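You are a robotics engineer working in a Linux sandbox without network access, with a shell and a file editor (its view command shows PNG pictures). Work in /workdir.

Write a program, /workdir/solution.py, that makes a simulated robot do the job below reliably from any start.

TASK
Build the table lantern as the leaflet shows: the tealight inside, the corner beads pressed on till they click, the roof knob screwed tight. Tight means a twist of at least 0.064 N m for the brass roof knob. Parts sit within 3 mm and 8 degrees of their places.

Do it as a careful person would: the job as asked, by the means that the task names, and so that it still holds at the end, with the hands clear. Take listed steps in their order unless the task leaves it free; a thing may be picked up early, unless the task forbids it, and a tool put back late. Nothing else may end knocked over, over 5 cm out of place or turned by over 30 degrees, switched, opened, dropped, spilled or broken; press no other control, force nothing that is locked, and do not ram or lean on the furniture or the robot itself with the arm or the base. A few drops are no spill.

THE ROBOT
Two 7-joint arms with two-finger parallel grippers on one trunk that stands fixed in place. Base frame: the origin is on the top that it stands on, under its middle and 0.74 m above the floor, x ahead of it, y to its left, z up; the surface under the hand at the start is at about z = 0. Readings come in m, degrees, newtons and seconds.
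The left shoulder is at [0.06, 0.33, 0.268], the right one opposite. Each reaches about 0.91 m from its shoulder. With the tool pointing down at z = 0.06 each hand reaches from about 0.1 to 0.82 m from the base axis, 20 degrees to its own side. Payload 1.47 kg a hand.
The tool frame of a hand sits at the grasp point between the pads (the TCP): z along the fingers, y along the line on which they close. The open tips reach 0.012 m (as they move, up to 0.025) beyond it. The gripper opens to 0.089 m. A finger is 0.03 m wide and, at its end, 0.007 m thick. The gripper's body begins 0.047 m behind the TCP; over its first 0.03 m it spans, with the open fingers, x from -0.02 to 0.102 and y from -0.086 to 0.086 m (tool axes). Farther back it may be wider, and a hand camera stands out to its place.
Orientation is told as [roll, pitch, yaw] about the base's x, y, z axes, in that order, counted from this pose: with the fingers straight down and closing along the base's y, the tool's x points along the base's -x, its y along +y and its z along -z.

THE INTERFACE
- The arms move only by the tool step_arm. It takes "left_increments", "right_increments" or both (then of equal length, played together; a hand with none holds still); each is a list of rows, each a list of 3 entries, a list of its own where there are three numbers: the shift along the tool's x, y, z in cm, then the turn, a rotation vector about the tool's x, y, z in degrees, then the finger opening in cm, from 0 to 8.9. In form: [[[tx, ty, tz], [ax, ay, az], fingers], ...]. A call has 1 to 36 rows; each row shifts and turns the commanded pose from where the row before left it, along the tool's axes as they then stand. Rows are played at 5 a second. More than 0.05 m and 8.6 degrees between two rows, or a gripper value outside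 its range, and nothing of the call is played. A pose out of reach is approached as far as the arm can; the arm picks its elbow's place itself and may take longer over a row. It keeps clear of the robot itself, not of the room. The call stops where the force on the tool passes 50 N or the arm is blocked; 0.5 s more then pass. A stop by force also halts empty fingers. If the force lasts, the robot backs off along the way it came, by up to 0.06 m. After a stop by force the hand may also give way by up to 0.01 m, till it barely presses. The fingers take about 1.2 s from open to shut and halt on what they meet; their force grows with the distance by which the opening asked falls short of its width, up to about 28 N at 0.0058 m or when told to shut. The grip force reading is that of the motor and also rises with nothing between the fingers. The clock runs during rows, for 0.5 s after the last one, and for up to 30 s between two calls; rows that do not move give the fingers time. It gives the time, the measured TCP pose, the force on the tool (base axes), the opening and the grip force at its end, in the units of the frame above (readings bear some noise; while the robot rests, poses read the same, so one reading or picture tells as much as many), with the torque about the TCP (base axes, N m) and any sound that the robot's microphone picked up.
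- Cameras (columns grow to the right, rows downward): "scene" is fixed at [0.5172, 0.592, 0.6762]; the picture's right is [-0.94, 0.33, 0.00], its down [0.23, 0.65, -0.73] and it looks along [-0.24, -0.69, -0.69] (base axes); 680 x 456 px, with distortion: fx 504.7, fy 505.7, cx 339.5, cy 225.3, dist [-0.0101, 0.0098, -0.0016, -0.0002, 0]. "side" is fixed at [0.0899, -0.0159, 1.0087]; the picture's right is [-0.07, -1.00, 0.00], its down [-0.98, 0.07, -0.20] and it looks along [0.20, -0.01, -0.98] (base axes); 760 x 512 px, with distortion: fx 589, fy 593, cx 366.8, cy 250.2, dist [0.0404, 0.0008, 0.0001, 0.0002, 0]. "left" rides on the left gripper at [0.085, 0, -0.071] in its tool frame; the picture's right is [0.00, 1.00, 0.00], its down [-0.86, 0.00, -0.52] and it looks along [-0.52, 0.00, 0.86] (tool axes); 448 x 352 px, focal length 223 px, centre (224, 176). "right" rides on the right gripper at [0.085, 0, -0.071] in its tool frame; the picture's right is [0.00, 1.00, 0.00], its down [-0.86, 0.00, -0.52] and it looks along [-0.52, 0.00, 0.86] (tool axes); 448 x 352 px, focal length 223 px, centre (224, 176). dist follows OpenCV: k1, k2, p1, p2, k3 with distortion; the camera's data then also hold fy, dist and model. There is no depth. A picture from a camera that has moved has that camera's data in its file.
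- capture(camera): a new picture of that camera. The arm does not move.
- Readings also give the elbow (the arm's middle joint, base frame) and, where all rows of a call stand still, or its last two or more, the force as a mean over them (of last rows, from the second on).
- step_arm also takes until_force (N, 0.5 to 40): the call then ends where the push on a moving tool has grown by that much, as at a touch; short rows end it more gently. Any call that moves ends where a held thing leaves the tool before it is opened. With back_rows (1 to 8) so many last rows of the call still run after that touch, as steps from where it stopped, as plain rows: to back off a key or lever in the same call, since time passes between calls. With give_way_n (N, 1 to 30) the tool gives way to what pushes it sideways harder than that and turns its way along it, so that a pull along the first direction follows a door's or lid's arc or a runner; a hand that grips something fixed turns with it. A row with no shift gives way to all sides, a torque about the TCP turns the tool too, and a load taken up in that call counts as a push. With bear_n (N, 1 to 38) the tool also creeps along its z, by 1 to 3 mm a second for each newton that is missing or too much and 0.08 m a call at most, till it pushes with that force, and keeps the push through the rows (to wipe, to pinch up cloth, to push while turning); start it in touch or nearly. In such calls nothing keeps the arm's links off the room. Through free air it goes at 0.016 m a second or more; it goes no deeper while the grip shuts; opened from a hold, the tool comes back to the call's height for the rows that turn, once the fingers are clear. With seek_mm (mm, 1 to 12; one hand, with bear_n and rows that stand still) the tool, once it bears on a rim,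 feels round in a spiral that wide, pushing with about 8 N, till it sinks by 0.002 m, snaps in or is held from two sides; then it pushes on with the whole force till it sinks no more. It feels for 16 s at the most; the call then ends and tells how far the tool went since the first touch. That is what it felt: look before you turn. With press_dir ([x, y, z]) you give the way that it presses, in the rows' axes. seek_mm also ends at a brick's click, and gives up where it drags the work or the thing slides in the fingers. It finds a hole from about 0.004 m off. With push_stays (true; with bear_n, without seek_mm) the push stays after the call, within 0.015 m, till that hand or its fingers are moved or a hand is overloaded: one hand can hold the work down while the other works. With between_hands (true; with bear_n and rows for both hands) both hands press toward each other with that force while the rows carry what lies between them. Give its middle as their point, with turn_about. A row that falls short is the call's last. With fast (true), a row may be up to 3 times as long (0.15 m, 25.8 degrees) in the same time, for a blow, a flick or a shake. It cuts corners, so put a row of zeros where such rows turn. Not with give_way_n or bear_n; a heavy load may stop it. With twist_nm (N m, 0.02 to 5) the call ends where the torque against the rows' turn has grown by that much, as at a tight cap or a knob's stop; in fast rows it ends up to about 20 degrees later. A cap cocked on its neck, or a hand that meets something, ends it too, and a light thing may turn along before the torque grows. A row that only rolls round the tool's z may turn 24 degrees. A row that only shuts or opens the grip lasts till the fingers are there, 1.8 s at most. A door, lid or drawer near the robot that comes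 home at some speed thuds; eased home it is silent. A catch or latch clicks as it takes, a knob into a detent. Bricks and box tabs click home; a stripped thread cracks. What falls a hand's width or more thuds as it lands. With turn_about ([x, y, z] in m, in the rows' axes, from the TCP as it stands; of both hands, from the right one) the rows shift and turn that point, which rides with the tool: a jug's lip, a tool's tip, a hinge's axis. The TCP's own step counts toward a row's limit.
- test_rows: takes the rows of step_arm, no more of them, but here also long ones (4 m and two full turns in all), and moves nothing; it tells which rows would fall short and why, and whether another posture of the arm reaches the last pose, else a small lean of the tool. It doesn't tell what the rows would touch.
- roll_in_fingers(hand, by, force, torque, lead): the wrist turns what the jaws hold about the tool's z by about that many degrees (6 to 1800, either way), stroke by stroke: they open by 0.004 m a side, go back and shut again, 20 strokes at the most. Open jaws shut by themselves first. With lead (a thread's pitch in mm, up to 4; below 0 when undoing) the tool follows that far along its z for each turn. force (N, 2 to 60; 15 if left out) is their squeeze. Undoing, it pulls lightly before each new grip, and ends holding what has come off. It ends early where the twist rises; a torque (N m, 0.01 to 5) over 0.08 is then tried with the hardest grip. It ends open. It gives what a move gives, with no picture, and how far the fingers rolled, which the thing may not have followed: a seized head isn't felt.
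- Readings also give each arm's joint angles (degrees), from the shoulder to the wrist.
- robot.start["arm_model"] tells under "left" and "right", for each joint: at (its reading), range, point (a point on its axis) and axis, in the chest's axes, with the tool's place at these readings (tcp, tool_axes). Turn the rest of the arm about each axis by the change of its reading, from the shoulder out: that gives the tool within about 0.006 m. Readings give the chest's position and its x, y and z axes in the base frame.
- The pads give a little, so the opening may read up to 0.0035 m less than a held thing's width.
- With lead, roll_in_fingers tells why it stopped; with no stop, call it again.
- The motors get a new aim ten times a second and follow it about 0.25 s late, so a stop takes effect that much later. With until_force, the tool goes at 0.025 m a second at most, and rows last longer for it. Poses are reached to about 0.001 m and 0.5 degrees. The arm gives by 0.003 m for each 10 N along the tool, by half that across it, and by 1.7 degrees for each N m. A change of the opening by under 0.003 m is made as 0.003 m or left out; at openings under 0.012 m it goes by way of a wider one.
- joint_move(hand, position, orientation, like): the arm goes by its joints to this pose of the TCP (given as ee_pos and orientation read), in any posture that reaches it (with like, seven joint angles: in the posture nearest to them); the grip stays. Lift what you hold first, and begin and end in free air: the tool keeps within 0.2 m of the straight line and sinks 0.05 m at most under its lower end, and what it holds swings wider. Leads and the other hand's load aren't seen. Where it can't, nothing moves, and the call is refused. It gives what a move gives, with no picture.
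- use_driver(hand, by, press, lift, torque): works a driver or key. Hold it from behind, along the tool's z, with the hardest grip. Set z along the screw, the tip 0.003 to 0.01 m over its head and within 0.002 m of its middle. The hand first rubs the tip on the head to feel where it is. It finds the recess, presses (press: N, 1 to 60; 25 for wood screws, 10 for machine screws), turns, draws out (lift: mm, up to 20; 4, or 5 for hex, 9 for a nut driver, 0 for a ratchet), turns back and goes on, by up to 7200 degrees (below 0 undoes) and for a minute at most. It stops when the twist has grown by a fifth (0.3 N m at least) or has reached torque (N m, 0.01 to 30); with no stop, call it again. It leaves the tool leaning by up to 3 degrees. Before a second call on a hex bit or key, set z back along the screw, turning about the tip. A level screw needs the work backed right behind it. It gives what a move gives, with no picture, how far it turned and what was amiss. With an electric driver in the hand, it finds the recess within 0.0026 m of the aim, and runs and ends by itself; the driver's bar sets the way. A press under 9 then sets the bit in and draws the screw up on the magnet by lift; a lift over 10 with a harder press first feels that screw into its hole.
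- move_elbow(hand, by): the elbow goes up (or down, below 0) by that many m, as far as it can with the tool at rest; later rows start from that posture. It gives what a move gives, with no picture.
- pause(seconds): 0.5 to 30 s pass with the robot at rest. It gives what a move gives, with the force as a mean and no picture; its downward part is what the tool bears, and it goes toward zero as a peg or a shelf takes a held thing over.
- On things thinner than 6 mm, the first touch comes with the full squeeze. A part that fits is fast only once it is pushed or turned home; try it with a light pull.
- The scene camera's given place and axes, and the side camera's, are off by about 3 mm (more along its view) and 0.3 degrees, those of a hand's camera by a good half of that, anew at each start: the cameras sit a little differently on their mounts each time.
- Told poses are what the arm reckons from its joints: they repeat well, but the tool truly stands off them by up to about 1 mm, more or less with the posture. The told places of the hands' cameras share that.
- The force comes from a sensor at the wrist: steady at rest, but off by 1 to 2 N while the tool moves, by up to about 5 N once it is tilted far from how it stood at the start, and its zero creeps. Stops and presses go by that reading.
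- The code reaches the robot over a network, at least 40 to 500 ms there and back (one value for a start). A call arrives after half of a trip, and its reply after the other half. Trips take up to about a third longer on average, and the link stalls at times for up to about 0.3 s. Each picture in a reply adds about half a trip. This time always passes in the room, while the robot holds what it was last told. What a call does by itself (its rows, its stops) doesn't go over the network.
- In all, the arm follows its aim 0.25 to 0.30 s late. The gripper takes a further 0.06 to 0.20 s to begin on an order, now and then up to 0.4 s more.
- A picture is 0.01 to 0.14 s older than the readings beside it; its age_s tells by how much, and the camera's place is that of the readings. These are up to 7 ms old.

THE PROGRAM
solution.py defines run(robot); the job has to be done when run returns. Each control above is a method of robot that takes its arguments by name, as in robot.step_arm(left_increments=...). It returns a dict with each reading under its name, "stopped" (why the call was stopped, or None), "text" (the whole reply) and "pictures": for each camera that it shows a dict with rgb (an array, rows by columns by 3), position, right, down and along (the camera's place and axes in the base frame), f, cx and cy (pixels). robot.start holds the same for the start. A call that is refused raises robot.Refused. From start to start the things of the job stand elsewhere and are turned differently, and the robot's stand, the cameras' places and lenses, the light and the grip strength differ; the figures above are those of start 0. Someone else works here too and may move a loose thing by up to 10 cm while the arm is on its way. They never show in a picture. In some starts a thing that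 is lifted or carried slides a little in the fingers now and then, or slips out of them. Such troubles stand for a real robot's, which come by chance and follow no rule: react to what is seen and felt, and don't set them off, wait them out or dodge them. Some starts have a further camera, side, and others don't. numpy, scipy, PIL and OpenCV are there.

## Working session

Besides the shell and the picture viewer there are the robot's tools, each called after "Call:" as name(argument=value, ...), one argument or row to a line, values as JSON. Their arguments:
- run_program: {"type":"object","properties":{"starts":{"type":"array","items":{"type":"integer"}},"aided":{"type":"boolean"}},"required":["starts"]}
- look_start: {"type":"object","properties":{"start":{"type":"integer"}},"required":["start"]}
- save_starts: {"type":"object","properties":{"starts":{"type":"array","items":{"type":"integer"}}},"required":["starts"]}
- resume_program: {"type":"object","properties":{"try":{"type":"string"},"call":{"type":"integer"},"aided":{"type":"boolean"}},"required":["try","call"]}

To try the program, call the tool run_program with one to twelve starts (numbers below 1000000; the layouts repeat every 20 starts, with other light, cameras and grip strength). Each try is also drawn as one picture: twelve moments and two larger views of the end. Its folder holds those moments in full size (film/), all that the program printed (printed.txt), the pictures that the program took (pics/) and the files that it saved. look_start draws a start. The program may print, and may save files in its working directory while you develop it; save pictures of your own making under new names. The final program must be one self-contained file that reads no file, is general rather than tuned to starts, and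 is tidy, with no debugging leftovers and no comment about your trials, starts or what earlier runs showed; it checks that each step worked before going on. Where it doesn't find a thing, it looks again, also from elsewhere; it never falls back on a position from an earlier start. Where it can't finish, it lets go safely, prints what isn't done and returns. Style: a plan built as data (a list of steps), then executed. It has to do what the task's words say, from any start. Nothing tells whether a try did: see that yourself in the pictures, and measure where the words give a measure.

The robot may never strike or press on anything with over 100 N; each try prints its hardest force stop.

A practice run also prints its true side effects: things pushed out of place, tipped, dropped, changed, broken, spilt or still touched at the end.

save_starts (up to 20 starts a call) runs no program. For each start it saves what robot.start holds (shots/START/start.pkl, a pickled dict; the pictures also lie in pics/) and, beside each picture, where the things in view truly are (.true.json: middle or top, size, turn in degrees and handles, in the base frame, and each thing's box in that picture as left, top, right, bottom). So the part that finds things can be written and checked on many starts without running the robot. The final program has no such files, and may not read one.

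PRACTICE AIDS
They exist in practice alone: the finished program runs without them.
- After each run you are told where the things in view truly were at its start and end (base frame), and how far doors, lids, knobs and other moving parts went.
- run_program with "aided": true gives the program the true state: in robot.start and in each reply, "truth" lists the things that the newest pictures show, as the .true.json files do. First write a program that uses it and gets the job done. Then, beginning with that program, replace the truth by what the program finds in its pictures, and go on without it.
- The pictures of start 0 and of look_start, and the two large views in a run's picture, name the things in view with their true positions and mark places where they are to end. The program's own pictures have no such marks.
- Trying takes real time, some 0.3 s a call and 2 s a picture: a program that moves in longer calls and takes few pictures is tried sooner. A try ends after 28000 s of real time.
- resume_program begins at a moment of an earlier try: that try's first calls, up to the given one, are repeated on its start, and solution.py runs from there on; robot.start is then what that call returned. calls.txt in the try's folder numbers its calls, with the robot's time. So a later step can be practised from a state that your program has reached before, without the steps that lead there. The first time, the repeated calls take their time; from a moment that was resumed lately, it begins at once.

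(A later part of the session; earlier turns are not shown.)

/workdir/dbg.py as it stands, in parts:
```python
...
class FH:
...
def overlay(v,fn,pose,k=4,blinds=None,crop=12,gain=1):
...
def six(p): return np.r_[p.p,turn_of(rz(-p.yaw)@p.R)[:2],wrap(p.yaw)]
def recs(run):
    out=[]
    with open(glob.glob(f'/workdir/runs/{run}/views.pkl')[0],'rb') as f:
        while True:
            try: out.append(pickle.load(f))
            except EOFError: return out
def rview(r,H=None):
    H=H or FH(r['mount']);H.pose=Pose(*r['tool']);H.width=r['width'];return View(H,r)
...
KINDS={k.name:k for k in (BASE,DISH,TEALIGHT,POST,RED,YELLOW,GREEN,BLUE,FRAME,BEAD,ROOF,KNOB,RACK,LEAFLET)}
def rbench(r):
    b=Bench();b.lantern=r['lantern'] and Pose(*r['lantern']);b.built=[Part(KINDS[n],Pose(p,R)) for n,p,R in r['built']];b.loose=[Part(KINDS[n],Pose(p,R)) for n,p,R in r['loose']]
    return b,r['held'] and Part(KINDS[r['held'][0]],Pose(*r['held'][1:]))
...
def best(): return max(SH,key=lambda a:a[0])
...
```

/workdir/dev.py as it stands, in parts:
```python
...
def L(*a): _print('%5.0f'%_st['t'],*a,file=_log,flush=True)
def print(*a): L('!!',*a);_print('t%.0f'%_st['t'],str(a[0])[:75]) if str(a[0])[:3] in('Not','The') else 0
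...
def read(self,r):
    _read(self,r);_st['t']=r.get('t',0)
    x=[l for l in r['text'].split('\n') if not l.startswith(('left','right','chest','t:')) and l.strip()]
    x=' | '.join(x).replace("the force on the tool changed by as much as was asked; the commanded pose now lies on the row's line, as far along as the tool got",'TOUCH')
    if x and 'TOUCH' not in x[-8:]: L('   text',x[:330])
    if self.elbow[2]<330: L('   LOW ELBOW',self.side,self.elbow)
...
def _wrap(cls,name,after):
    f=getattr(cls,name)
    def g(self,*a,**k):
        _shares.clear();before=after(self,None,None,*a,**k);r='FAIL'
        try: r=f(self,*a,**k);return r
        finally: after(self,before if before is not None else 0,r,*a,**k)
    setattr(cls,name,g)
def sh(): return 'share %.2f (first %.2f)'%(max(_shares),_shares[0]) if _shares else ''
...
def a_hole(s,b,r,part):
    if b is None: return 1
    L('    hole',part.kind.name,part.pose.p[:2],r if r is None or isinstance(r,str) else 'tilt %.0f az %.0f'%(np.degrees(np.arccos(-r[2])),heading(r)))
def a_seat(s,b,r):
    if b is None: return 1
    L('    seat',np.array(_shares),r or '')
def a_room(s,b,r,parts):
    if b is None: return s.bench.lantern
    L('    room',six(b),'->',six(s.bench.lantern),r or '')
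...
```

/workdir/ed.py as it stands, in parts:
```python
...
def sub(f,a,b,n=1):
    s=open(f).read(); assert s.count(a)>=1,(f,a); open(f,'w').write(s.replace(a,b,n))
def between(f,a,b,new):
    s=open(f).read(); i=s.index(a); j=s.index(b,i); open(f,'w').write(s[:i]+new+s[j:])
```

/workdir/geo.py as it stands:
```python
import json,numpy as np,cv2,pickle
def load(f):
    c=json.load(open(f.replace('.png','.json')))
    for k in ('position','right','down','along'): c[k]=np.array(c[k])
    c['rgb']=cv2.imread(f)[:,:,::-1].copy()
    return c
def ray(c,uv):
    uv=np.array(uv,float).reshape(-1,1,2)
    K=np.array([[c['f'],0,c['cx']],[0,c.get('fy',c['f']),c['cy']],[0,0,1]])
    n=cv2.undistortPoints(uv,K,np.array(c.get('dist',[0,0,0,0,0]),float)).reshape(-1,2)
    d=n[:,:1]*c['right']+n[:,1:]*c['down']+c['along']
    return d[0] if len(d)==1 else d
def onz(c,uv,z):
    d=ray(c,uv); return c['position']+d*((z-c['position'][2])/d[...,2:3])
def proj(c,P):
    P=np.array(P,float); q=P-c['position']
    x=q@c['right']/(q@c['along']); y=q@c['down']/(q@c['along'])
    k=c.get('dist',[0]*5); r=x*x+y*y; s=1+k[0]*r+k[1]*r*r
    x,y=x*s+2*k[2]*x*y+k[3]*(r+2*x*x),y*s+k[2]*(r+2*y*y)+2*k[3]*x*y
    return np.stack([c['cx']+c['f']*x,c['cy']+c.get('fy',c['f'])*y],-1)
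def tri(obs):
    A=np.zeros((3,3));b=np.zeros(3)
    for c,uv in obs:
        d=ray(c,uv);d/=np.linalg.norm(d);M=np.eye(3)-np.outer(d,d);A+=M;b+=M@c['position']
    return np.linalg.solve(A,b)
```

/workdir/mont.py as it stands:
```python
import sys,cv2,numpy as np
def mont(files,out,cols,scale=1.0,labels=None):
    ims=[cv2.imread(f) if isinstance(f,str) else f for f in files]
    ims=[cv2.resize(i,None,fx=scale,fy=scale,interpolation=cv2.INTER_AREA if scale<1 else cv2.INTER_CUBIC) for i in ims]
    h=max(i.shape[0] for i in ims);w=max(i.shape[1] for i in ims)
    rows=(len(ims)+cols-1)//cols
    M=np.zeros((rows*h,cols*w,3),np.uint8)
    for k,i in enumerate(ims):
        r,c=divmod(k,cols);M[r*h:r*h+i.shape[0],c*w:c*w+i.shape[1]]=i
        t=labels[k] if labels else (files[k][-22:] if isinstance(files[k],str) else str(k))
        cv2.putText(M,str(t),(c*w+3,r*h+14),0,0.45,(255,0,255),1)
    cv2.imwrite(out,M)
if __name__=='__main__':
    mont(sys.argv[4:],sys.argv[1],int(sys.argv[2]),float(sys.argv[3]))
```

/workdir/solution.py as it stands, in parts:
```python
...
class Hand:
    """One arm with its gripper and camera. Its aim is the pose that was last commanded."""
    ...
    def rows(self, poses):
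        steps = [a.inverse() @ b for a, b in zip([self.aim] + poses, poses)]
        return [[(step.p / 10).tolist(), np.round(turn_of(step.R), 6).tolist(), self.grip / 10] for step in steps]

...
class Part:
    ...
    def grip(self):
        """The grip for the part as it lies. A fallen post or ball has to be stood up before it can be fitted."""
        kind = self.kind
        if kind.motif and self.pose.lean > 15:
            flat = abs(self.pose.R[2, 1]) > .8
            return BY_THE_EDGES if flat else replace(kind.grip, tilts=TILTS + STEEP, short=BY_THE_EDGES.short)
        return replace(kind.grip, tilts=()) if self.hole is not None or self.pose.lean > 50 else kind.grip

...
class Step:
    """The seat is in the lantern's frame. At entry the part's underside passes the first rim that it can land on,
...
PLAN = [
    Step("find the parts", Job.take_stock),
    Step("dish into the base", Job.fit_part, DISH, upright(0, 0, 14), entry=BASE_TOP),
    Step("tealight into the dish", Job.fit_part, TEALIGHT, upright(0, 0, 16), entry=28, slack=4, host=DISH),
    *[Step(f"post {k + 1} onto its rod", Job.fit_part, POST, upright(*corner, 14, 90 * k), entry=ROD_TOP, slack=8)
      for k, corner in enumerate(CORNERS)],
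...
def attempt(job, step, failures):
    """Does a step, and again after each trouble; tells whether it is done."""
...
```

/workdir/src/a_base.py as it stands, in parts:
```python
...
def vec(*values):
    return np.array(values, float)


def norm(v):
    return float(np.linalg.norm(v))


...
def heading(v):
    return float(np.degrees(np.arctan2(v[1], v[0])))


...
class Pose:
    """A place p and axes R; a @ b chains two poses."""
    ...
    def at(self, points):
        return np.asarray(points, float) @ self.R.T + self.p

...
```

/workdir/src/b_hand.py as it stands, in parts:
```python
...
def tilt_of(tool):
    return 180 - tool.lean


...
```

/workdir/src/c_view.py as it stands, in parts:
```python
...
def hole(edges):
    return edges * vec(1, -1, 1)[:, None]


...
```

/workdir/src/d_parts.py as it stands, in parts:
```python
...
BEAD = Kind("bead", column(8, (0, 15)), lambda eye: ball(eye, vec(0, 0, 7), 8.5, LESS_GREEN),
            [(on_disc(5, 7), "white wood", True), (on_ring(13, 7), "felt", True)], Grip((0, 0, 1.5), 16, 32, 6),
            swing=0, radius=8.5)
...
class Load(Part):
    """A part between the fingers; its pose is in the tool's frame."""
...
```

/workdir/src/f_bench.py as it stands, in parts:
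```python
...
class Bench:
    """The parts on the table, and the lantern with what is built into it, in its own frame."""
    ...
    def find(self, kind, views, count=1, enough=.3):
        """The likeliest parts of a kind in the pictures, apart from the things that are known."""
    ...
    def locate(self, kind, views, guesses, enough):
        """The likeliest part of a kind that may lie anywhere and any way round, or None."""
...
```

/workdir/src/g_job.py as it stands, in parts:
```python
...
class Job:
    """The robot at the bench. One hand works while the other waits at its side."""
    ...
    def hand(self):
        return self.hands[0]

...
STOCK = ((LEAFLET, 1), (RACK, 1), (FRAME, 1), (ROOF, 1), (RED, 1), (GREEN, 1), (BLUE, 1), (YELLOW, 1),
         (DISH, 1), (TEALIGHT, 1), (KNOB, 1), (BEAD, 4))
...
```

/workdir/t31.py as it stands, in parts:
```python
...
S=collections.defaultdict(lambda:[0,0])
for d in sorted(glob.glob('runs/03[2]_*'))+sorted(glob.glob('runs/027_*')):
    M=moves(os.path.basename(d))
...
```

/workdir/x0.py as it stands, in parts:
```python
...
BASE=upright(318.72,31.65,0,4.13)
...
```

```bash
cd /workdir && cat dev.py mk.sh tl.sh lg.sh dbg.py ed.py
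```

```text
# ======== development logging (not part of the final program)
import pickle,time as _time
np.set_printoptions(precision=2,suppress=True,linewidth=200)
_log=open('log.txt','w');_st={'t':0,'n':0,'job':None,'step':''};_print=print
def L(*a): _print('%5.0f'%_st['t'],*a,file=_log,flush=True)
def print(*a): L('!!',*a);_print('t%.0f'%_st['t'],str(a[0])[:75]) if str(a[0])[:3] in('Not','The') else 0
def six(p): return np.r_[p.p,turn_of(rz(-p.yaw)@p.R)[:2],wrap(p.yaw)]
def sixt(p): return np.r_[p.p,turn_of(p.R)]
_read=Hand.read
def read(self,r):
    _read(self,r);_st['t']=r.get('t',0)
    x=[l for l in r['text'].split('\n') if not l.startswith(('left','right','chest','t:')) and l.strip()]
    x=' | '.join(x).replace("the force on the tool changed by as much as was asked; the commanded pose now lies on the row's line, as far along as the tool got",'TOUCH')
    if x and 'TOUCH' not in x[-8:]: L('   text',x[:330])
    if self.elbow[2]<330: L('   LOW ELBOW',self.side,self.elbow)
Hand.read=read
def look(self):
    r=self.robot.capture(camera=self.side);pic=r['pictures'][self.side];job=_st['job']
    rec=dict(pic,side=self.side,tool=(self.pose.p,self.pose.R),width=self.width,mount=self.mount,tag=_st['step'][:14],truth=r.get('truth'),t=_st['t'],
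      held=job.held and (job.held.kind.name,job.held.pose.p,job.held.pose.R),lantern=job.bench.lantern and (job.bench.lantern.p,job.bench.lantern.R),
      built=[(p.kind.name,p.pose.p,p.pose.R) for p in job.bench.built],loose=[(p.kind.name,p.pose.p,p.pose.R) for p in job.bench.loose])
    with open('views.pkl','ab') as f: pickle.dump(rec,f)
    L('  look',_st['n'],self.side[0],self.pose.p.round(),'yaw %.0f tilt %.0f'%(wrap(self.pose.yaw),tilt_of(self.pose)),'q7 %.0f/%.0f'%(self.joints[6],self.wrist(self.pose)),'elb %.0f'%self.elbow[2],'w %.1f'%self.width);_st['n']+=1
    return View(self,pic)
Hand.look=look
_fit=fit;_shares=[]
def fit(*a,**k):
    r=_fit(*a,**k);_shares.append(r[1]);return r
def _wrap(cls,name,after):
    f=getattr(cls,name)
    def g(self,*a,**k):
        _shares.clear();before=after(self,None,None,*a,**k);r='FAIL'
        try: r=f(self,*a,**k);return r
        finally: after(self,before if before is not None else 0,r,*a,**k)
    setattr(cls,name,g)
def sh(): return 'share %.2f (first %.2f)'%(max(_shares),_shares[0]) if _shares else ''
def a_measure(s,b,r,part,view,**k):
    if b is None: return part.pose
    L('    part',part.kind.name,six(b.inverse()@part.pose)[[0,1,5]],sh(),r or '')
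def a_lantern(s,b,r,*a,**k):
    if b is None: return s.bench.lantern
    L('    lantern',six(s.bench.lantern),sh(),s.hand.mount if k else '',r or '')
def a_held(s,b,r,*a,**k):
    if b is None: return s.held.pose
    P=Pose((0,0,18));L('    held',sixt(P.inverse()@s.held.pose@b.inverse()@P),sh(),r or '')
def a_lower(s,b,r,goal,*a,**k):
    if b is None: return 1
    L('    lower',r if r=='FAIL' else round(r,1),'off',(s.hand.pose.p-goal.p)[:2],'F',s.hand.reply[s.hand.side+'_force'],a,'stop' if s.hand.reply['stopped'] else 'free')
def a_find(s,b,r,kind,*a,**k):
    if b is None: return 1
    L('    find',kind.name,r if r=='FAIL' else [six(p.pose)[[0,1,5]].round().tolist() for p in r])
def a_line(s,b,r,step,goal):
    if b is None: return 1
    if r!='FAIL': L('    host shift',(s.bench.lantern@step.seat).inverse().at((r@s.held.pose).p),sh() and _shares[-1])
_wrap(Job,'measure',a_measure);_wrap(Job,'measure_lantern',a_lantern);_wrap(Job,'measure_held',a_held);_wrap(Job,'lower',a_lower);_wrap(Bench,'find',a_find);_wrap(Job,'line_up',a_line)
for _s in PLAN:
    def _a(job,step,f=_s.action):
        _st['job'],_st['step']=job,step.name;L('==',step.name);return f(job,step)
    _s.action=_a
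_reaches=Hand.reaches
def reaches(self,way):
    r=_reaches(self,way)
    if not r: L('    barred',self.side,way[-1].p.round(),'yaw %.0f tilt %.0f'%(wrap(way[-1].yaw),tilt_of(way[-1])))
    return r
Hand.reaches=reaches
def a_hole(s,b,r,part):
    if b is None: return 1
    L('    hole',part.kind.name,part.pose.p[:2],r if r is None or isinstance(r,str) else 'tilt %.0f az %.0f'%(np.degrees(np.arccos(-r[2])),heading(r)))
def a_seat(s,b,r):
    if b is None: return 1
    L('    seat',np.array(_shares),r or '')
def a_room(s,b,r,parts):
    if b is None: return s.bench.lantern
    L('    room',six(b),'->',six(s.bench.lantern),r or '')
_wrap(Job,'find_hole',a_hole);_wrap(Job,'check_seat',a_seat);_wrap(Job,'make_room',a_room)
_do=Hand.do
def do(self,c,**k):
    r=_do(self,c,**k);L('    do',c,self.pose.p,'w %.1f'%self.width);return r
Hand.do=do
_move=Hand.move
def move(self,*a,**k):
    a0=self.aim;w0=self.width
    r=_move(self,*a,**k)
    with open('moves.pkl','ab') as f: pickle.dump(dict(t=_st['t'],side=self.side,a0=(a0.p,a0.R),goal=a and (a[-1].p,a[-1].R),pose=(self.pose.p,self.pose.R),stopped=r,k=k,F=self.reply[self.side+'_force'],T=self.reply[self.side+'_ft_torque'],w=self.width,G=self.reply[self.side+'_grip_force'],q=self.joints,elb=self.elbow,held=_st['job'].held and _st['job'].held.kind.name),f)
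    if k.get('shift')==4: L('    stroke',a0.p[2].round(1),self.pose.p,'STOP' if r else '',self.reply[self.side+'_force'])
    if 'bear_n' in k: L('    bear',k['bear_n'],self.pose.p,'yaw %.1f'%self.pose.yaw,'twist',self.twist,self.reply[self.side+'_force'])
    return r
Hand.move=move
_run=run
def run(robot):
    t0=_time.time()
    try: _run(robot)
    except Exception as e:
        import traceback;L(traceback.format_exc());_print('CRASH',repr(e)[:200],traceback.extract_tb(e.__traceback__)[-1][1:3]);raise SystemExit(1)
    finally: L('real %.0f s'%(_time.time()-t0))
#!/bin/bash
cd /workdir; if [ "$1" = final ]; then cat src/[a-g]_*.py > solution.py; else cat src/[a-g]_*.py dev.py > solution.py; fi; python -c "exec(open('solution.py').read().replace(\"open('log.txt','w')\",'None'))"
#!/bin/bash
# tl.sh RUN [context] [max]: troubles of a run with context
for d in runs/$1*; do echo "### $d $(tail -1 $d/log.txt)"; grep -B${2:-0} -m${3:-8} '!!' $d/log.txt | grep -v '^--' | sed 's/the force on the tool changed.*/TOUCH/; s/  */ /g' | cut -c1-${4:-150}; done
#!/bin/bash
# lg.sh RUN START t0 t1
awk -v a=$3 -v b=$4 '$1>=a && $1<=b' runs/$1_start$2/log.txt | sed 's/the force on the tool changed.*/TOUCH/; s/  */ /g; s/(first [0-9.]*)//' | cut -c1-${5:-170}
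import glob,types,pickle,time
for f in sorted(glob.glob('/workdir/src/[a-g]_*.py')): exec(open(f).read())
from geo import load
from mont import mont
np.set_printoptions(precision=2,suppress=True,linewidth=170)
class FH:
    def __init__(s,mount=None): s.mount=np.zeros(6) if mount is None else np.array(mount,float);s.balance=np.ones(3)
def mkview(c,hand,width=88.9):
    if isinstance(c,str): c=load(c)
    hand.pose=Pose(1000*np.array(c['position']),np.array([c['right'],c['down'],c['along']]).T)@CAMERA_IN_TOOL.inverse();hand.width=width
    return View(hand,c)
def overlay(v,fn,pose,k=4,blinds=None,crop=12,gain=1):
    im=cv2.resize(np.clip(v.image[:,:,::-1]*gain,0,255).astype(np.uint8),None,fx=k,fy=k,interpolation=cv2.INTER_CUBIC)
    E=placed(fn(pose.inverse().at(v.camera.p)),pose);P0=v.pixels(E[:,0]);E=E[v.sees(E[:,0],blinds)]
    if not len(E): return im[:50,:50]
    q,n,ok=v.match(E,1.5);ok=ok>8;P=v.pixels(E[:,0])
    for a,b,o in zip(P,q,ok): cv2.circle(im,tuple(np.round((a+.5)*k-.5).astype(int).tolist()),1,(255,0,0) if o and norm(a-b)<.7 else (0,0,255),-1)
    if crop is None: return im
    a=np.maximum((P.min(0)-crop)*k,0).astype(int);b=((P.max(0)+crop)*k).astype(int)
    return im[a[1]:b[1],a[0]:b[0]]
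def six(p): return np.r_[p.p,turn_of(rz(-p.yaw)@p.R)[:2],wrap(p.yaw)]
def recs(run):
    out=[]
    with open(glob.glob(f'/workdir/runs/{run}/views.pkl')[0],'rb') as f:
        while True:
            try: out.append(pickle.load(f))
            except EOFError: return out
def rview(r,H=None):
    H=H or FH(r['mount']);H.pose=Pose(*r['tool']);H.width=r['width'];return View(H,r)
def sheet(R,cols=4,scale=1,idx=None):
    idx=range(len(R)) if idx is None else idx
    mont([R[i]['rgb'][:,:,::-1].copy() for i in idx],'v/a.png',cols,scale,[f"{i} {R[i]['tag']}" for i in idx])
CAMERA_IN_TOOL = Pose((85, 0, -71), np.array([[0, -.8556, -.5176], [1, 0, 0], [0, -.5176, .8556]]))
KINDS={k.name:k for k in (BASE,DISH,TEALIGHT,POST,RED,YELLOW,GREEN,BLUE,FRAME,BEAD,ROOF,KNOB,RACK,LEAFLET)}
def rbench(r):
    b=Bench();b.lantern=r['lantern'] and Pose(*r['lantern']);b.built=[Part(KINDS[n],Pose(p,R)) for n,p,R in r['built']];b.loose=[Part(KINDS[n],Pose(p,R)) for n,p,R in r['loose']]
    return b,r['held'] and Part(KINDS[r['held'][0]],Pose(*r['held'][1:]))
def crop(r,x0,y0,x1,y1,k=3): return cv2.resize(r['rgb'][y0:y1,x0:x1,::-1].copy(),None,fx=k,fy=k,interpolation=cv2.INTER_CUBIC)
def rjob(r,mount=None):
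    j=Job.__new__(Job);v=rview(r,FH(mount) if mount is not None else None);j.hands=[v.hand];j.bench,j.held=rbench(r);return j,v
_fit0=fit;SH=[]
def fit(*a,**k):
    r=_fit0(*a,**k);SH.append((r[1],r[0]));return r
def best(): return max(SH,key=lambda a:a[0])
def moves(run):
    out=[]
    with open(glob.glob(f'/workdir/runs/{run}/moves.pkl')[0],'rb') as f:
        while True:
            try: out.append(pickle.load(f))
            except EOFError: return out
def tsix(p): return np.r_[p.p,turn_of(rz(-p.yaw)@p.R@TOOL_DOWN)[:2],wrap(p.yaw)]
def showmoves(run,t0,t1):
    for m in moves(run):
        if t0<=m['t']<=t1: print('%.0f'%m['t'],m['side'][0],'goal',tsix(Pose(*m['goal'])).round(1) if m['goal'] else None,'got',tsix(Pose(*m['pose'])).round(1),m['k'],(m['stopped'] or '')[:30],'F',m['F'],'w %.1f'%m['w'],'q',np.round(m['q']).astype(int),m['elb'].round())
def sm(run,t0,t1):
    for m in moves(run):
        if t0<=m['t']<=t1: print('%.0f'%m['t'],m['side'][0],'goal',tsix(Pose(*m['goal'])).round(0).astype(int) if m['goal'] else None,'got',tsix(Pose(*m['pose'])).round(0).astype(int),*[f'{k[:5]}={v}' for k,v in m['k'].items() if v is not None],'STOP' if m['stopped'] else '','F',m['F'],'w %.0f'%m['w'],'q7 %.0f'%m['q'][6])
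A,B,C,D,E_,F,G=['/workdir/src/%s.py'%n for n in 'a_base b_hand c_view d_parts e_find f_bench g_job'.split()]
def sub(f,a,b,n=1):
    s=open(f).read(); assert s.count(a)>=1,(f,a); open(f,'w').write(s.replace(a,b,n))
def between(f,a,b,new):
    s=open(f).read(); i=s.index(a); j=s.index(b,i); open(f,'w').write(s[:i]+new+s[j:])
```

```bash
cd /workdir && python - <<'EOF'
from ed import *
f='/workdir/dev.py'
sub(f,"r=self.robot.capture(camera=self.side);pic=r['pictures'][self.side];job=_st['job']","r=self.robot.capture(camera=self.side);self.read(r);pic=r['pictures'][self.side];job=_st['job']")
between(f,"def a_hole(","def a_seat(",'''def lie(p): return p if p is None or isinstance(p,str) else '%s c%s lean %.0f z%s y%s %s'%(p.kind.name,p.pose.at(p.kind.middle).round(1),p.pose.lean,p.pose.R[:,2],p.pose.R[:,1],'' if p.hole is None else 'hole tilt %.0f az %.0f'%(np.degrees(np.arccos(-p.hole[2])),heading(p.hole)))
def a_locate(s,b,r,kind,views,*a,**k):
    if b is None: return _time.process_time()
    L('    locate',len(views),lie(r),sh(),'cpu %.1f'%(_time.process_time()-b))
def a_choose(s,b,r,step,parts):
    if b is None: return _time.process_time()
    L('    choose',r if r=='FAIL' else (s.hand.side[0],lie(r[0]),'tilt %.0f'%tilt_of(r[0].pose@r[1])),'cpu %.1f'%(_time.process_time()-b))
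def a_down(s,b,r,spot):
    if b is None: return 1
    L('    set_down',six(spot),r or '')
_wrap(Bench,'locate',a_locate);_wrap(Job,'choose',a_choose);_wrap(Job,'set_down',a_down)
''')
sub(f,"def a_room(s,b,r,parts):","def a_room(s,b,r,step,parts):")
sub(f,"_wrap(Job,'find_hole',a_hole);","")
sub(f,"_run=run\n","""_route=Job.route
def route(self,goal):
    t=_time.process_time();r=_route(self,goal);_st['route']=_st.get('route',0)+_time.process_time()-t;return r
Job.route=route
_run=run
""")
sub(f,"finally: L('real %.0f s'%(_time.time()-t0))","finally: L('real %.0f s cpu %.0f route %.0f'%(_time.time()-t0,_time.process_time(),_st.get('route',0)))")
EOF
./mk.sh && python - <<'EOF'
exec(open('/workdir/dbg.py').read())
l=Load(BEAD,Pose(),grip=BEAD.grip,taken=Pose(),origin=None)
print(l.grip)
l.grip=replace(l.grip,tilts=())
print(l.grip)
EOF
cat t13.py; cat t33.py; grep -n "capture" -A12 runs/032_start52/calls.txt | head -30
```

```text
Grip(tips=(0, 0, 1.5), width=16, opening=32, play=6, turns=(0,), tilts=(0, -10, -20, -30, 15, 30, 40), short=0)
Grip(tips=(0, 0, 1.5), width=16, opening=32, play=6, turns=(0,), tilts=(), short=0)
exec(open('dbg.py').read())
from ds import data
import sys
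KINDS=[BASE,FRAME,ROOF,DISH,TEALIGHT,KNOB,BEAD,RACK,RED,YELLOW,GREEN,BLUE,LEAFLET]
names=sys.argv[1].split(',')
for n in eval(sys.argv[2]) if len(sys.argv)>2 else range(20,40):
    o,t=data(n);H={'left':FH(),'right':FH()};V=[mkview(c,H[s]) for tag,s,c in o if tag=='survey']
    P=np.array([x['centre'] for x in t if 'post' in x['name']]);P=P[np.argsort(P[:,1])];t=t+[dict(name='rack',centre=P.mean(0),yaw=heading(P[-1]-P[0]))]
    s=f'{n} ';t0=time.time()
    for kind in KINDS:
        nm=kind.name.split()[0].replace('post','rack')
        if nm not in names: continue
        c={'bead':5}.get(nm,1)
        T=[x for x in t if nm in x['name'].split() and (nm!='tealight' or x['name']=='tealight')]
        s+=f'{nm[:3].upper()} '
        for p,sc in candidates(kind,V,c+1):
            F=[fit(kind.edges,p,[v],(4,4,0,0,0,5 if kind.symmetry else 0),(4,3,2,1.5)) for v in V];q,sh=max(F,key=lambda f:f[1])
            s+='%.2f*%.2f'%(sc,sh)
            if T:
                x=min(T,key=lambda x:norm(vec(*x['centre'][:2])*1000-p.p[:2]));s+='(%.0f%s) '%(norm(vec(*x['centre'][:2])*1000-p.p[:2]),'/%.0f'%wrap(p.yaw-x['yaw'],kind.symmetry) if kind.symmetry else '')
            else: s+='(%.0f,%.0f,%.0f) '%(*p.p[:2],p.yaw)
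    print(s,'%.0fs'%(time.time()-t0),flush=True)
from dbg import *
import sys
D=pickle.load(open('drops.pkl','rb'))
cache={}
def R_(run):
    if run not in cache: cache.clear();cache[run]=recs(run)
    return cache[run]
ims=[];lab=[]
for run,how,name,idx,out,xy,l in D+[('032_start52','DROP','frame',[79,80],[dict(centre=[.187,.2,.017],tilt=8)],None,'')]:
    if how!='DROP' or not out or len(idx)<2: continue
    tilt=out[-1].get('tilt',0)
    if sys.argv[1]=='odd' and (tilt<7.5 or name=='bead'): continue
    R=R_(run);H=FH(R[idx[0]]['mount']);V=[rview(R[i],H) for i in idx];b,_=rbench(R[idx[0]]);k=KINDS[name]
    b.loose=[p for p in b.loose if not(run.startswith('032') and p.kind is k)]
    t0=time.time();C=list(tumbles(k,V,grown(b.solid()[1:],2),4));tc=1000*vec(*out[-1]['centre'])
    mid=k.middle
    print(run[4:],name,'tilt',tilt,'%.1fs'%(time.time()-t0),[('%.0f'%norm(p.at(mid)-tc),'%.0f'%min(p.lean,180-p.lean),'%.2f'%s) for p,s in C[:3]])
    if C: ims.append(cv2.resize(overlay(V[0],k.edges_anywhere,C[0][0],3,crop=20),(300,300)));lab.append(run[9:]+name)
mont(ims[:20],'v/a.png',4,1,lab[:20])
9:9 14.9 s capture
10-10 15.9 s step_arm
11-11 18.0 s step_arm
12-12 18.9 s step_arm
13:13 19.1 s capture
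14-14 20.1 s step_arm
15-15 25.6 s step_arm
16-16 26.4 s step_arm
17-17 27.4 s step_arm
18-18 31.9 s step_arm
19-19 32.8 s step_arm
20:20 33.0 s capture
21-21 34.0 s step_arm
22-22 36.1 s step_arm
23-23 37.0 s step_arm
24:24 37.1 s capture
25-25 38.1 s step_arm
26-26 40.8 s step_arm
27-27 42.5 s step_arm
28:28 42.6 s capture
29-29 52.1 s test_rows
30-30 53.0 s step_arm
31-31 56.7 s step_arm
32-32 57.6 s step_arm
33:33 57.8 s capture
34-34 58.8 s step_arm
35-35 61.6 s step_arm
36-36 65.7 s step_arm
37:37 65.8 s capture
38-38 67.1 s step_arm
```

```bash
cd /workdir && cat > t35.py <<'EOF'
# stock regression on the survey views of runs 027 / 032
from dbg import *
import sys
for d in sorted(glob.glob('runs/032_*')+glob.glob('runs/027_*'))[int(sys.argv[1])::2]:
    run=d[5:];R=recs(run)[:5];H={s:FH() for s in('left','right')};V=[rview(r,H[r['side']]) for r in R]
    old=[r for r in recs(run) if r['loose']][0]
    b=Bench();t0=time.time();b.lantern=b.find(BASE,V)[0].pose
    for k,c in STOCK: b.loose+=b.find(k,V,c)
    s=''
    O=[(n,p) for n,p,_ in old['loose'] if n!='post']
    for p in b.loose:
        dd=min([norm((p.pose.p-q)[:2]) for n,q in O if n==p.kind.name]+[999])
        if dd>4: s+=' NEW %s %s %.0f'%(p.kind.name,p.pose.p[:2].round(),dd)
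    for n,q in O:
        dd=min([norm((p.pose.p-q)[:2]) for p in b.loose if n==p.kind.name]+[999])
        if dd>4: s+=' LOST %s %s'%(n,q[:2].round())
    print(run,len(b.loose),s,'%.0fs'%(time.time()-t0),flush=True)
EOF
export OMP_NUM_THREADS=1; python t35.py 0 > /tmp/a0.txt 2>&1 & python t35.py 1 > /tmp/a1.txt 2>&1; wait; cat /tmp/a0.txt /tmp/a1.txt; grep -n "capture" lib0.py x0.py | head
```

```text
027_start40 15  NEW red panel [ 496. -157.] 4 NEW green panel [ 495. -272.] 4 LOST red panel [ 500. -159.] LOST green panel [ 499. -274.] 9s
027_start42 15  NEW red panel [ 491. -156.] 8 LOST red panel [ 498. -158.] 8s
027_start44 15  9s
027_start46 15  NEW red panel [ 497. -154.] 6 LOST red panel [ 496. -160.] 9s
027_start48 15  NEW red panel [ 500. -362.] 4 NEW yellow panel [ 418. -474.] 7 NEW dish [ 220. -167.] 4 LOST red panel [ 499. -358.] LOST yellow panel [ 419. -481.] LOST dish [ 218. -171.] 8s
027_start50 15  NEW dish [ 338. -168.] 5 NEW knob [501. -78.] 8 LOST dish [ 337. -163.] LOST knob [499. -71.] 9s
032_start52 15  NEW dish [  -5. -183.] 5 LOST dish [  -8. -187.] 9s
032_start54 15  8s
032_start56 15  10s
032_start58 15  11s
032_start60 15  10s
032_start68 15  13s
027_start41 15  NEW dish [ 316. -151.] 4 LOST dish [ 316. -155.] 8s
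027_start43 15  NEW red panel [ 481. -291.] 7 NEW green panel [ 477. -414.] 5 LOST red panel [ 483. -298.] LOST green panel [ 482. -414.] 8s
027_start45 14  NEW red panel [ 478. -178.] 7 NEW green panel [ 485. -289.] 9 LOST red panel [ 480. -185.] LOST green panel [ 487. -298.] 9s
027_start47 15  8s
027_start49 15  NEW blue panel [ 369. -232.] 4 LOST blue panel [ 372. -229.] 8s
027_start51 15  NEW green panel [ 500. -276.] 5 NEW blue panel [ 419. -155.] 6 NEW knob [344.  16.] 4 LOST green panel [ 498. -272.] LOST blue panel [ 414. -158.] LOST knob [340.  14.] 9s
032_start53 15  9s
032_start55 14  9s
032_start57 15  11s
032_start59 15  9s
032_start64 15  12s
032_start71 15  10s
lib0.py:32:    def look(s): return s.robot.capture(camera=s.side)['pictures'][s.side]
x0.py:19:    r=self.robot.capture(camera=self.side);pic=r['pictures'][self.side]
```

```bash
cd /workdir && cat x1.py | head -50; ls runs/032_start52 | head -20; tail -5 runs/032_start52/printed.txt; tail -3 runs/032_start54/log.txt; grep -h "left the\|leaves\|slipp" runs/032_*/log.txt | cut -c1-250 | head
```

```text
# ======== drop experiment
def drop(job,step):
    hand=job.hand
    try:
        job.take(step);hand=job.hand
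        h=RNG.choice([0,15,30,50,80,130]);k=job.held.kind
        if h: job.go(hand.aim.shifted(h*UP))
        lost=Part(k,hand.pose@job.held.pose);job.held=None
        hand.move(grip=min(OPEN,k.grip.width+25),rest=8)
        L('DROP',k.name,h+25,six(lost.pose))
        hand.move(hand.aim.at_height(max(hand.aim.p[2],TRAVEL)),until_force=25)
        _st['step']='drop '+k.name
        for v in job.look_over(lost.pose.p): pass
    except Trouble as e:
        L('!!',e);job.held=None;hand.move(grip=60);hand.move(hand.aim.at_height(max(hand.aim.p[2],TRAVEL)),until_force=25)
def tip(job,step):
    """set a ball down turned by 40..80 degrees"""
    try:
        step=dataclasses.replace(step,tilts=(-30,))
        job.take(step);hand=job.hand;k=job.held.kind;c=vec(0,0,8 if k is KNOB else 7);r=9.6 if k is KNOB else 8.5
        spot=[s for s,room in job.bench.free_spots() if room>=50 and 300<norm((s-hand.shoulder)[:2])<480][0]
        mid=job.held.pose.at(c);t=RNG.choice([0,15,30,40]);best=None
        for yaw in range(0,360,20):
            R=rz(yaw)@TOOL_DOWN@rot((0,t,0));tool=Pose(spot+r*UP-R@mid,R)
            e=effort(hand,tool,k.grip.opening,job.bench.solid())
            if best is None or e<best[0]: best=e,tool
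        tool=best[1];job.travel(tool.shifted(25*UP));job.lower(tool);L('TIP',k.name,t,'tilt',np.degrees(np.arccos((hand.pose@job.held.pose).R[2,2])),spot)
        _st['step']='tip '+k.name;hand.look();job.let_go();hand.move(rest=15);hand.look()
        for w in (-100,0,100):
            out=spot-hand.shoulder;job.travel(tool_down(spot[0],spot[1],70,heading(out)+hand.sign*(w+180)),OPEN);hand.look()
    except Trouble as e:
        L('!!',e);job.held=None;hand=job.hand;hand.move(grip=60);hand.move(hand.aim.at_height(max(hand.aim.p[2],TRAVEL)),until_force=25)
import dataclasses
S={s.kind:s for s in PLAN if s.kind}
def final(job,step):
    _st['step']='end survey';job.survey(0)
def mk(f,k):
    def a(job,step):
        _st['job'],_st['step']=job,step.name;L('==',step.name);return f(job,step)
    return dataclasses.replace(S[k],action=a,name=f.__name__[0]+' '+k.name) if k else Step('end',a)
_run2=run
def run(robot):
    global RNG,PLAN
    RNG=np.random.default_rng(int(abs(robot.start['left_ee_pos'][0])*1e4)+int(robot.start['pictures']['left']['rgb'].sum()))
    pan=[RED,GREEN,BLUE,YELLOW];RNG.shuffle(pan)
    PLAN=[PLAN[0],mk(tip,BEAD),mk(tip if RNG.random()<.5 else drop,KNOB),mk(drop,BEAD),mk(drop,BEAD),mk(drop,POST),mk(drop,pan[0]),mk(drop,POST),mk(drop,pan[1]),mk(drop,TEALIGHT),mk(drop,DISH),mk(drop,ROOF),mk(drop,FRAME),mk(final,None)]
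    _run2(robot)
calls.txt
film
film.png
log.txt
moves.pkl
pics
printed.txt
solution.py
views.pkl
t908 Not done: frame onto the rods; bead 1 pressed on till it clicks; bead 2 pre
  940 == hands clear
  947 !! The lantern is built.
  947 real 1675 s
  643    text stopped in row 5 (right hand): the held thing left the tool; the commanded pose is now the measured one
  643 !! frame onto the rods: the frame has left the fingers
  658    text stopped in row 10 (right hand): the held thing left the tool; the commanded pose is now the measured one
  658 !! bead 1 pressed on till it clicks: the bead has left the fingers
  102    text heard: thud | stopped in row 4 (right hand): the held thing left the tool; the commanded pose is now the measured one
  102 !! dish into the base: the dish has left the fingers
  442    text stopped in row 1 (left hand): the held thing left the tool; the commanded pose is now the measured one
  442 !! blue panel between its posts: the blue panel has left the fingers
  792    text stopped in row 1 (right hand): the held thing left the tool; the commanded pose is now the measured one
  799 !! frame onto the rods: the frame has left the fingers
```

```bash
cd /workdir && cat > x4.py <<'EOF'

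# ======== practice only: let go of parts on the way, to exercise the recovery
class Dropper:
    def __init__(s,robot): s.r=robot;s.start=robot.start;s.Refused=robot.Refused;s.armed=None;s.now=False
    def __getattr__(s,n): return getattr(s.r,n)
    def step_arm(s,**k):
        if not s.now: return s.r.step_arm(**k)
        s.now=False;job=_st['job'];key=job.hand.side+'_increments';rows=k[key]
        n=int(RNG.integers(0,max(1,len(rows)-1)));rows=[list(r) for r in rows[:n+2]]
        for r in rows[n:]: r[2]=min(8.89,(job.held.grip.width+9)/10)
        s.r.step_arm(**{key:rows});r=s.r.step_arm(**{key:[[[0,0,0],[0,0,0],0]]*4})
        L('DROP',job.held.kind.name,s.armed,'row',n,np.round(1000*np.array(r[job.hand.side+'_ee_pos'])));s.armed=None
        return dict(r,stopped='injected')
_move2=Hand.move
def move(self,*way,**k):
    job=_st['job'];rb=self.robot
    if job and job.held and rb.armed and way:
        d=way[-1].p-self.aim.p
        rb.now=(rb.armed=='lift' and d[2]>30) or (rb.armed=='carry' and norm(d[:2])>50) or (rb.armed=='hover' and d[2]<-3 and norm((way[-1].p-job.bench.lantern.p)[:2])<120)
    return _move2(self,*way,**k)
Hand.move=move
def truth_line(robot,kind):
    T=robot.capture(camera='scene').get('truth') or []
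    L('TRUTH',[(x['name'],np.round(1000*np.array(x['centre'])).tolist(),x.get('tilt',0)) for x in T if kind.name.split()[0] in x['name']])
def _run(robot):
    global RNG
    RNG=np.random.default_rng(int(robot.start['pictures']['left']['rgb'].sum())+SEED)
    mode=MODES[int(RNG.integers(len(MODES)))];robot=Dropper(robot);L('MODE',mode);out=[]
    job,failures=Job(robot),(Trouble,robot.Refused)
    for step in PLAN:
        tag=step.name.split()[0];tag='panel' if step.kind and step.kind.motif else tag
        if tag in('find','hands') or tag in mode or tag.upper() in mode:
            robot.armed=RNG.choice(PHASES) if tag.upper() in mode else None
            t0=_st['t'];ok=attempt(job,step,failures)
            if tag.upper() in mode or not ok: L('RESULT',step.name,'OK' if ok else 'FAILED','%.0f s'%(_st['t']-t0));out.append(tag[:2]+'+-'[not ok])
            robot.armed=None
            if not ok:
                attempt(job,Step('let go',Job.leave_off),failures)
                if tag in('find','frame','roof'): break
    _print(' '.join(out))
EOF
cat > mkx.sh <<'EOF'
#!/bin/bash
# mkx.sh 'MODES' 'PHASES' SEED
cd /workdir; cat src/[a-g]_*.py dev.py x4.py > solution.py; echo "MODES,PHASES,SEED=$1,$2,$3" >> solution.py; python -c "exec(open('solution.py').read().replace(\"open('log.txt','w')\",'None'))"
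EOF
chmod +x mkx.sh; ./mkx.sh "['DISH TEALIGHT POST','post PANEL FRAME','post FRAME BEAD ROOF KNOB']" "['lift','carry','carry']" 1
```

```text
(no output)
```

```bash
cd /workdir && cat > t36.py <<'EOF'
# Bench.locate on the recorded drops
from dbg import *
import sys
D=pickle.load(open('drops.pkl','rb'))
cache={}
def R_(run):
    if run not in cache: cache.clear();cache[run]=recs(run)
    return cache[run]
ims=[];lab=[]
for run,how,name,idx,out,xy,l in D+[('032_start52','DROP','frame',[79,80],[dict(centre=[.187,.2,.017],tilt=8)],None,'')]:
    if how!='DROP' or not out or len(idx)<2: continue
    tilt=out[-1].get('tilt',0)
    if (sys.argv[1]=='odd')==(tilt<7.5 or name=='bead'): continue
    R=R_(run);H=FH(R[idx[0]]['mount']);V=[rview(R[i],H) for i in idx];b,_=rbench(R[idx[0]]);k=KINDS[name];b.views=V
    b.loose=[p for p in b.loose if not(run.startswith('032') and p.kind is k)]
    t0=time.time();SH.clear();p=b.locate(k,V,[],.35);tc=1000*vec(*out[-1]['centre'])
    print(run[9:],name,'tilt',tilt,'%.1fs'%(time.time()-t0),p and ('d %.0f'%norm(p.pose.at(k.middle)-tc),'lean %.0f'%p.pose.lean,'%.2f'%best()[0],p.hole),flush=True)
    if p: ims.append(cv2.resize(overlay(V[0],k.edges_anywhere,p.pose,3,crop=20),(300,300)));lab.append(run[9:]+name)
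mont(ims[:20],'v/%s.png'%sys.argv[1],4,1,lab[:20])
EOF
export OMP_NUM_THREADS=1; python t36.py odd > /tmp/a0.txt 2>&1 & timeout 500 python t36.py even > /tmp/a1.txt 2>&1; wait; cat /tmp/a0.txt; echo; cat /tmp/a1.txt | tr -d "'(),"
```

```text
0 post tilt 23 1.8s ('d 1', 'lean 23', '0.95', None)
1 blue panel tilt 99 1.5s ('d 2', 'lean 103', '0.96', None)
2 post tilt 33 1.8s ('d 2', 'lean 33', '0.91', None)
2 green panel tilt 90 1.5s ('d 3', 'lean 89', '0.96', None)
2 frame tilt 8 1.3s ('d 1', 'lean 8', '1.00', None)
9 green panel tilt 83 1.5s ('d 1', 'lean 83', '0.85', None)
52 frame tilt 8 1.6s ('d 1', 'lean 7', '1.00', None)

0 bead tilt 0 1.2s d 126 lean 0 1.00 array[0.18 0.2  0.96]
0 bead tilt 135 1.0s d 3 lean 0 0.93 array[-0.6   0.22  0.77]
0 yellow panel tilt 6 1.5s d 1 lean 6 0.93 None
0 post tilt 0 1.8s d 0 lean 0 1.00 None
0 green panel tilt 6 1.3s d 2 lean 7 0.92 None
0 tealight tilt 0 0.9s d 9 lean 29 0.97 None
0 roof tilt 0 1.2s d 1 lean 0 0.99 None
0 frame tilt 0 1.4s d 1 lean 0 1.00 None
1 bead tilt 0 0.9s d 3 lean 0 1.00 None
1 bead tilt 0 0.9s d 2 lean 0 1.00 None
1 post tilt 0 1.8s d 1 lean 0 0.97 None
1 post tilt 0 1.8s d 54 lean 0 0.98 None
1 green panel tilt 1 1.1s d 0 lean 0 0.82 None
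1 tealight tilt 0 0.9s d 3 lean 8 0.95 None
1 dish tilt 0 0.9s d 6 lean 4 1.00 None
1 roof tilt 0 1.2s d 0 lean 0 0.98 None
1 frame tilt 0 1.3s d 1 lean 0 1.00 None
10 bead tilt 173 0.9s d 2 lean 0 1.00 array[0.06 0.13 0.99]
10 bead tilt 0 0.9s d 1 lean 0 1.00 None
10 post tilt 0 1.8s d 2 lean 0 0.98 None
10 yellow panel tilt 2 1.5s d 2 lean 3 0.88 None
10 post tilt 0 1.8s d 56 lean 0 0.98 None
10 green panel tilt 6 1.2s d 0 lean 7 0.84 None
10 tealight tilt 0 0.9s d 7 lean 32 0.95 None
10 dish tilt 0 0.9s d 6 lean 32 0.93 None
10 roof tilt 0 1.2s d 0 lean 0 0.98 None
10 frame tilt 0 1.3s d 1 lean 0 1.00 None
12 bead tilt 0 0.9s d 1 lean 0 1.00 None
12 bead tilt 0 0.9s d 82 lean 0 1.00 None
12 post tilt 0 1.7s d 1 lean 0 1.00 None
12 yellow panel tilt 6 1.5s d 8 lean 5 0.93 None
12 post tilt 0 2.0s d 55 lean 0 1.00 None
12 red panel tilt 6 1.4s d 10 lean 83 0.75 None
12 tealight tilt 0 0.9s d 10 lean 34 0.95 None
12 dish tilt 0 0.9s d 3 lean 2 1.00 None
12 roof tilt 0 1.2s d 2 lean 0 0.99 None
2 bead tilt 173 0.9s d 4 lean 0 1.00 None
2 bead tilt 0 0.9s d 4 lean 0 1.00 None
2 yellow panel tilt 6 1.3s d 1 lean 6 0.89 None
2 post tilt 0 1.8s d 1 lean 0 0.95 None
2 tealight tilt 0 0.9s d 8 lean 32 1.00 None
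2 dish tilt 0 0.9s d 1 lean 3 0.90 None
2 roof tilt 0 1.2s d 3 lean 0 0.96 None
6 bead tilt 0 0.9s d 2 lean 0 1.00 None
6 post tilt 0 1.7s d 0 lean 0 0.98 None
6 blue panel tilt 6 1.4s d 1 lean 6 0.92 None
6 post tilt 0 1.9s d 55 lean 0 0.99 None
6 red panel tilt 6 1.5s d 1 lean 7 0.82 None
6 tealight tilt 0 0.9s d 8 lean 31 1.00 None
6 dish tilt 0 0.9s d 5 lean 25 0.94 None
6 roof tilt 0 1.2s d 2 lean 0 0.98 None
6 frame tilt 0 1.4s d 1 lean 0 1.00 None
7 bead tilt 173 0.9s d 2 lean 0 1.00 array[-0.03  0.27  0.96]
7 bead tilt 0 0.9s d 1 lean 0 1.00 None
7 post tilt 0 1.9s d 0 lean 0 0.99 None
7 red panel tilt 6 1.2s d 23 lean 72 0.88 None
7 post tilt 0 1.6s d 109 lean 0 0.97 None
7 green panel tilt 6 1.5s d 39 lean 83 0.84 None
7 tealight tilt 0 0.9s d 5 lean 21 0.95 None
7 dish tilt 0 0.9s d 8 lean 25 0.91 None
7 roof tilt 0 1.1s d 2 lean 0 0.95 None
7 frame tilt 0 1.3s d 1 lean 0 1.00 None
9 bead tilt 0 0.9s d 144 lean 0 1.00 None
9 bead tilt 0 0.9s d 1 lean 0 1.00 None
9 post tilt 0 1.8s d 1 lean 0 0.99 None
9 post tilt 0 1.8s d 55 lean 0 0.95 None
9 blue panel tilt 6 1.5s d 8 lean 5 0.85 None
9 tealight tilt 0 0.9s d 10 lean 33 0.97 None
9 dish tilt 0 0.9s d 5 lean 24 0.81 None
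9 roof tilt 0 1.1s d 1 lean 0 0.97 None
9 frame tilt 0 1.4s d 1 lean 0 1.00 None
```

```bash
cd /workdir && cat > t37.py <<'EOF'
from dbg import *
import sys
D=pickle.load(open('drops.pkl','rb'))
ims=[]
for run,how,name,idx,out,xy,l in D:
    if how!='DROP' or (run[9:],name) not in [('12','red panel'),('7','red panel'),('7','green panel')]: continue
    R=recs(run);H=FH(R[idx[0]]['mount']);V=[rview(R[i],H) for i in idx];b,_=rbench(R[idx[0]]);k=KINDS[name];b.views=V
    SH.clear();p=b.locate(k,V,[],.35);tc=1000*vec(*out[-1]['centre'])
    print(run,name,out[-1],[(round(s,2),round(norm(q.at(k.middle)-tc)),round(q.lean)) for s,q in SH])
    for v in V: ims.append(overlay(v,k.edges_anywhere,p.pose,2,crop=None))
mont(ims,'v/a.png',2,.7)
EOF
python t37.py
```

```text
028_start12 red panel {'name': 'red window panel', 'centre': [0.394, -0.184, 0.052], 'size': [0.087, 0.003, 0.095], 'yaw': -88.0, 'tilt': 6, 'foot_top_z': [0.004, 0.099]} [(np.float64(0.75), 2, 1), (np.float64(0.54), 2, 4), (np.float64(0.34), 3, 3), (np.float64(0.62), 1, 0), (np.float64(0.61), 3, 2), (np.float64(0.54), 1, 2), (0.0, 530, 0), (0.0, 530, 4), (0.0, 531, 4), (np.float64(0.48), 525, 1), (np.float64(0.48), 536, 3), (np.float64(0.46), 522, 3), (0.0, 557, 0), (0.0, 557, 4), (0.0, 557, 4), (np.float64(0.67), 557, 0), (np.float64(0.62), 551, 3), (np.float64(0.46), 544, 2), (0.0, 506, 0), (0.0, 505, 4), (0.0, 506, 4), (np.float64(0.64), 511, 1), (np.float64(0.7), 507, 3), (np.float64(0.45), 511, 4), (np.float64(0.38), 16, 1), (np.float64(0.68), 10, 83), (np.float64(0.32), 31, 79), (np.float64(0.46), 26, 11), (np.float64(0.54), 11, 84), (np.float64(0.23), 17, 5), (np.float64(0.49), 20, 40), (np.float64(0.47), 11, 60), (np.float64(0.44), 56, 69), (np.float64(0.41), 41, 145), (np.float64(0.57), 15, 83), (np.float64(0.6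), 11, 13)]
028_start7 red panel {'name': 'red window panel', 'centre': [0.502, -0.156, 0.052], 'size': [0.087, 0.003, 0.095], 'yaw': -90.0, 'tilt': 6, 'foot_top_z': [0.004, 0.099]} [(np.float64(0.88), 1, 1), (np.float64(0.45), 5, 5), (np.float64(0.45), 1, 2), (np.float64(0.3), 4, 2), (np.float64(0.77), 6, 5), (np.float64(0.11), 1, 3), (np.float64(0.32), 28, 1), (np.float64(0.45), 29, 3), (np.float64(0.45), 30, 4), (np.float64(0.61), 29, 0), (np.float64(0.54), 28, 3), (np.float64(0.15), 29, 3), (0.0, 507, 0), (0.0, 507, 4), (0.0, 506, 4), (np.float64(0.57), 512, 1), (np.float64(0.62), 496, 4), (0.0, 506, 4), (np.float64(0.39), 65, 0), (np.float64(0.21), 62, 2), (np.float64(0.48), 60, 4), (np.float64(0.31), 68, 1), (np.float64(0.33), 65, 4), (0.0, 63, 4), (np.float64(0.52), 2, 2), (np.float64(0.48), 12, 91), (np.float64(0.52), 23, 72), (np.float64(0.34), 29, 167)]
028_start7 green panel {'name': 'green window panel', 'centre': [0.492, -0.274, 0.052], 'size': [0.087, 0.003, 0.095], 'yaw': -90.0, 'tilt': 6, 'foot_top_z': [0.004, 0.099]} [(np.float64(0.73), 4, 0), (np.float64(0.34), 7, 5), (np.float64(0.55), 3, 3), (np.float64(0.52), 2, 1), (np.float64(0.36), 3, 4), (np.float64(0.64), 0, 3), (0.0, 605, 0), (0.0, 606, 4), (0.0, 605, 4), (np.float64(0.65), 602, 0), (np.float64(0.67), 609, 3), (np.float64(0.62), 602, 2), (0.0, 29, 0), (np.float64(0.38), 25, 5), (np.float64(0.43), 34, 4), (np.float64(0.49), 32, 0), (np.float64(0.47), 29, 4), (np.float64(0.49), 31, 3), (0.0, 47, 0), (np.float64(0.61), 46, 4), (np.float64(0.36), 52, 5), (np.float64(0.34), 48, 1), (np.float64(0.68), 47, 4), (0.0, 55, 5), (np.float64(0.84), 9, 4), (np.float64(0.65), 13, 93), (np.float64(0.38), 36, 19), (np.float64(0.49), 39, 97), (np.float64(0.45), 26, 54), (np.float64(0.45), 42, 39), (np.float64(0.4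), 60, 19), (np.float64(0.44), 50, 79), (np.float64(0.35), 15, 86), (np.float64(0.29), 13, 158), (np.float64(0.46), 59, 55), (np.float64(0.35), 43, 35)]
```

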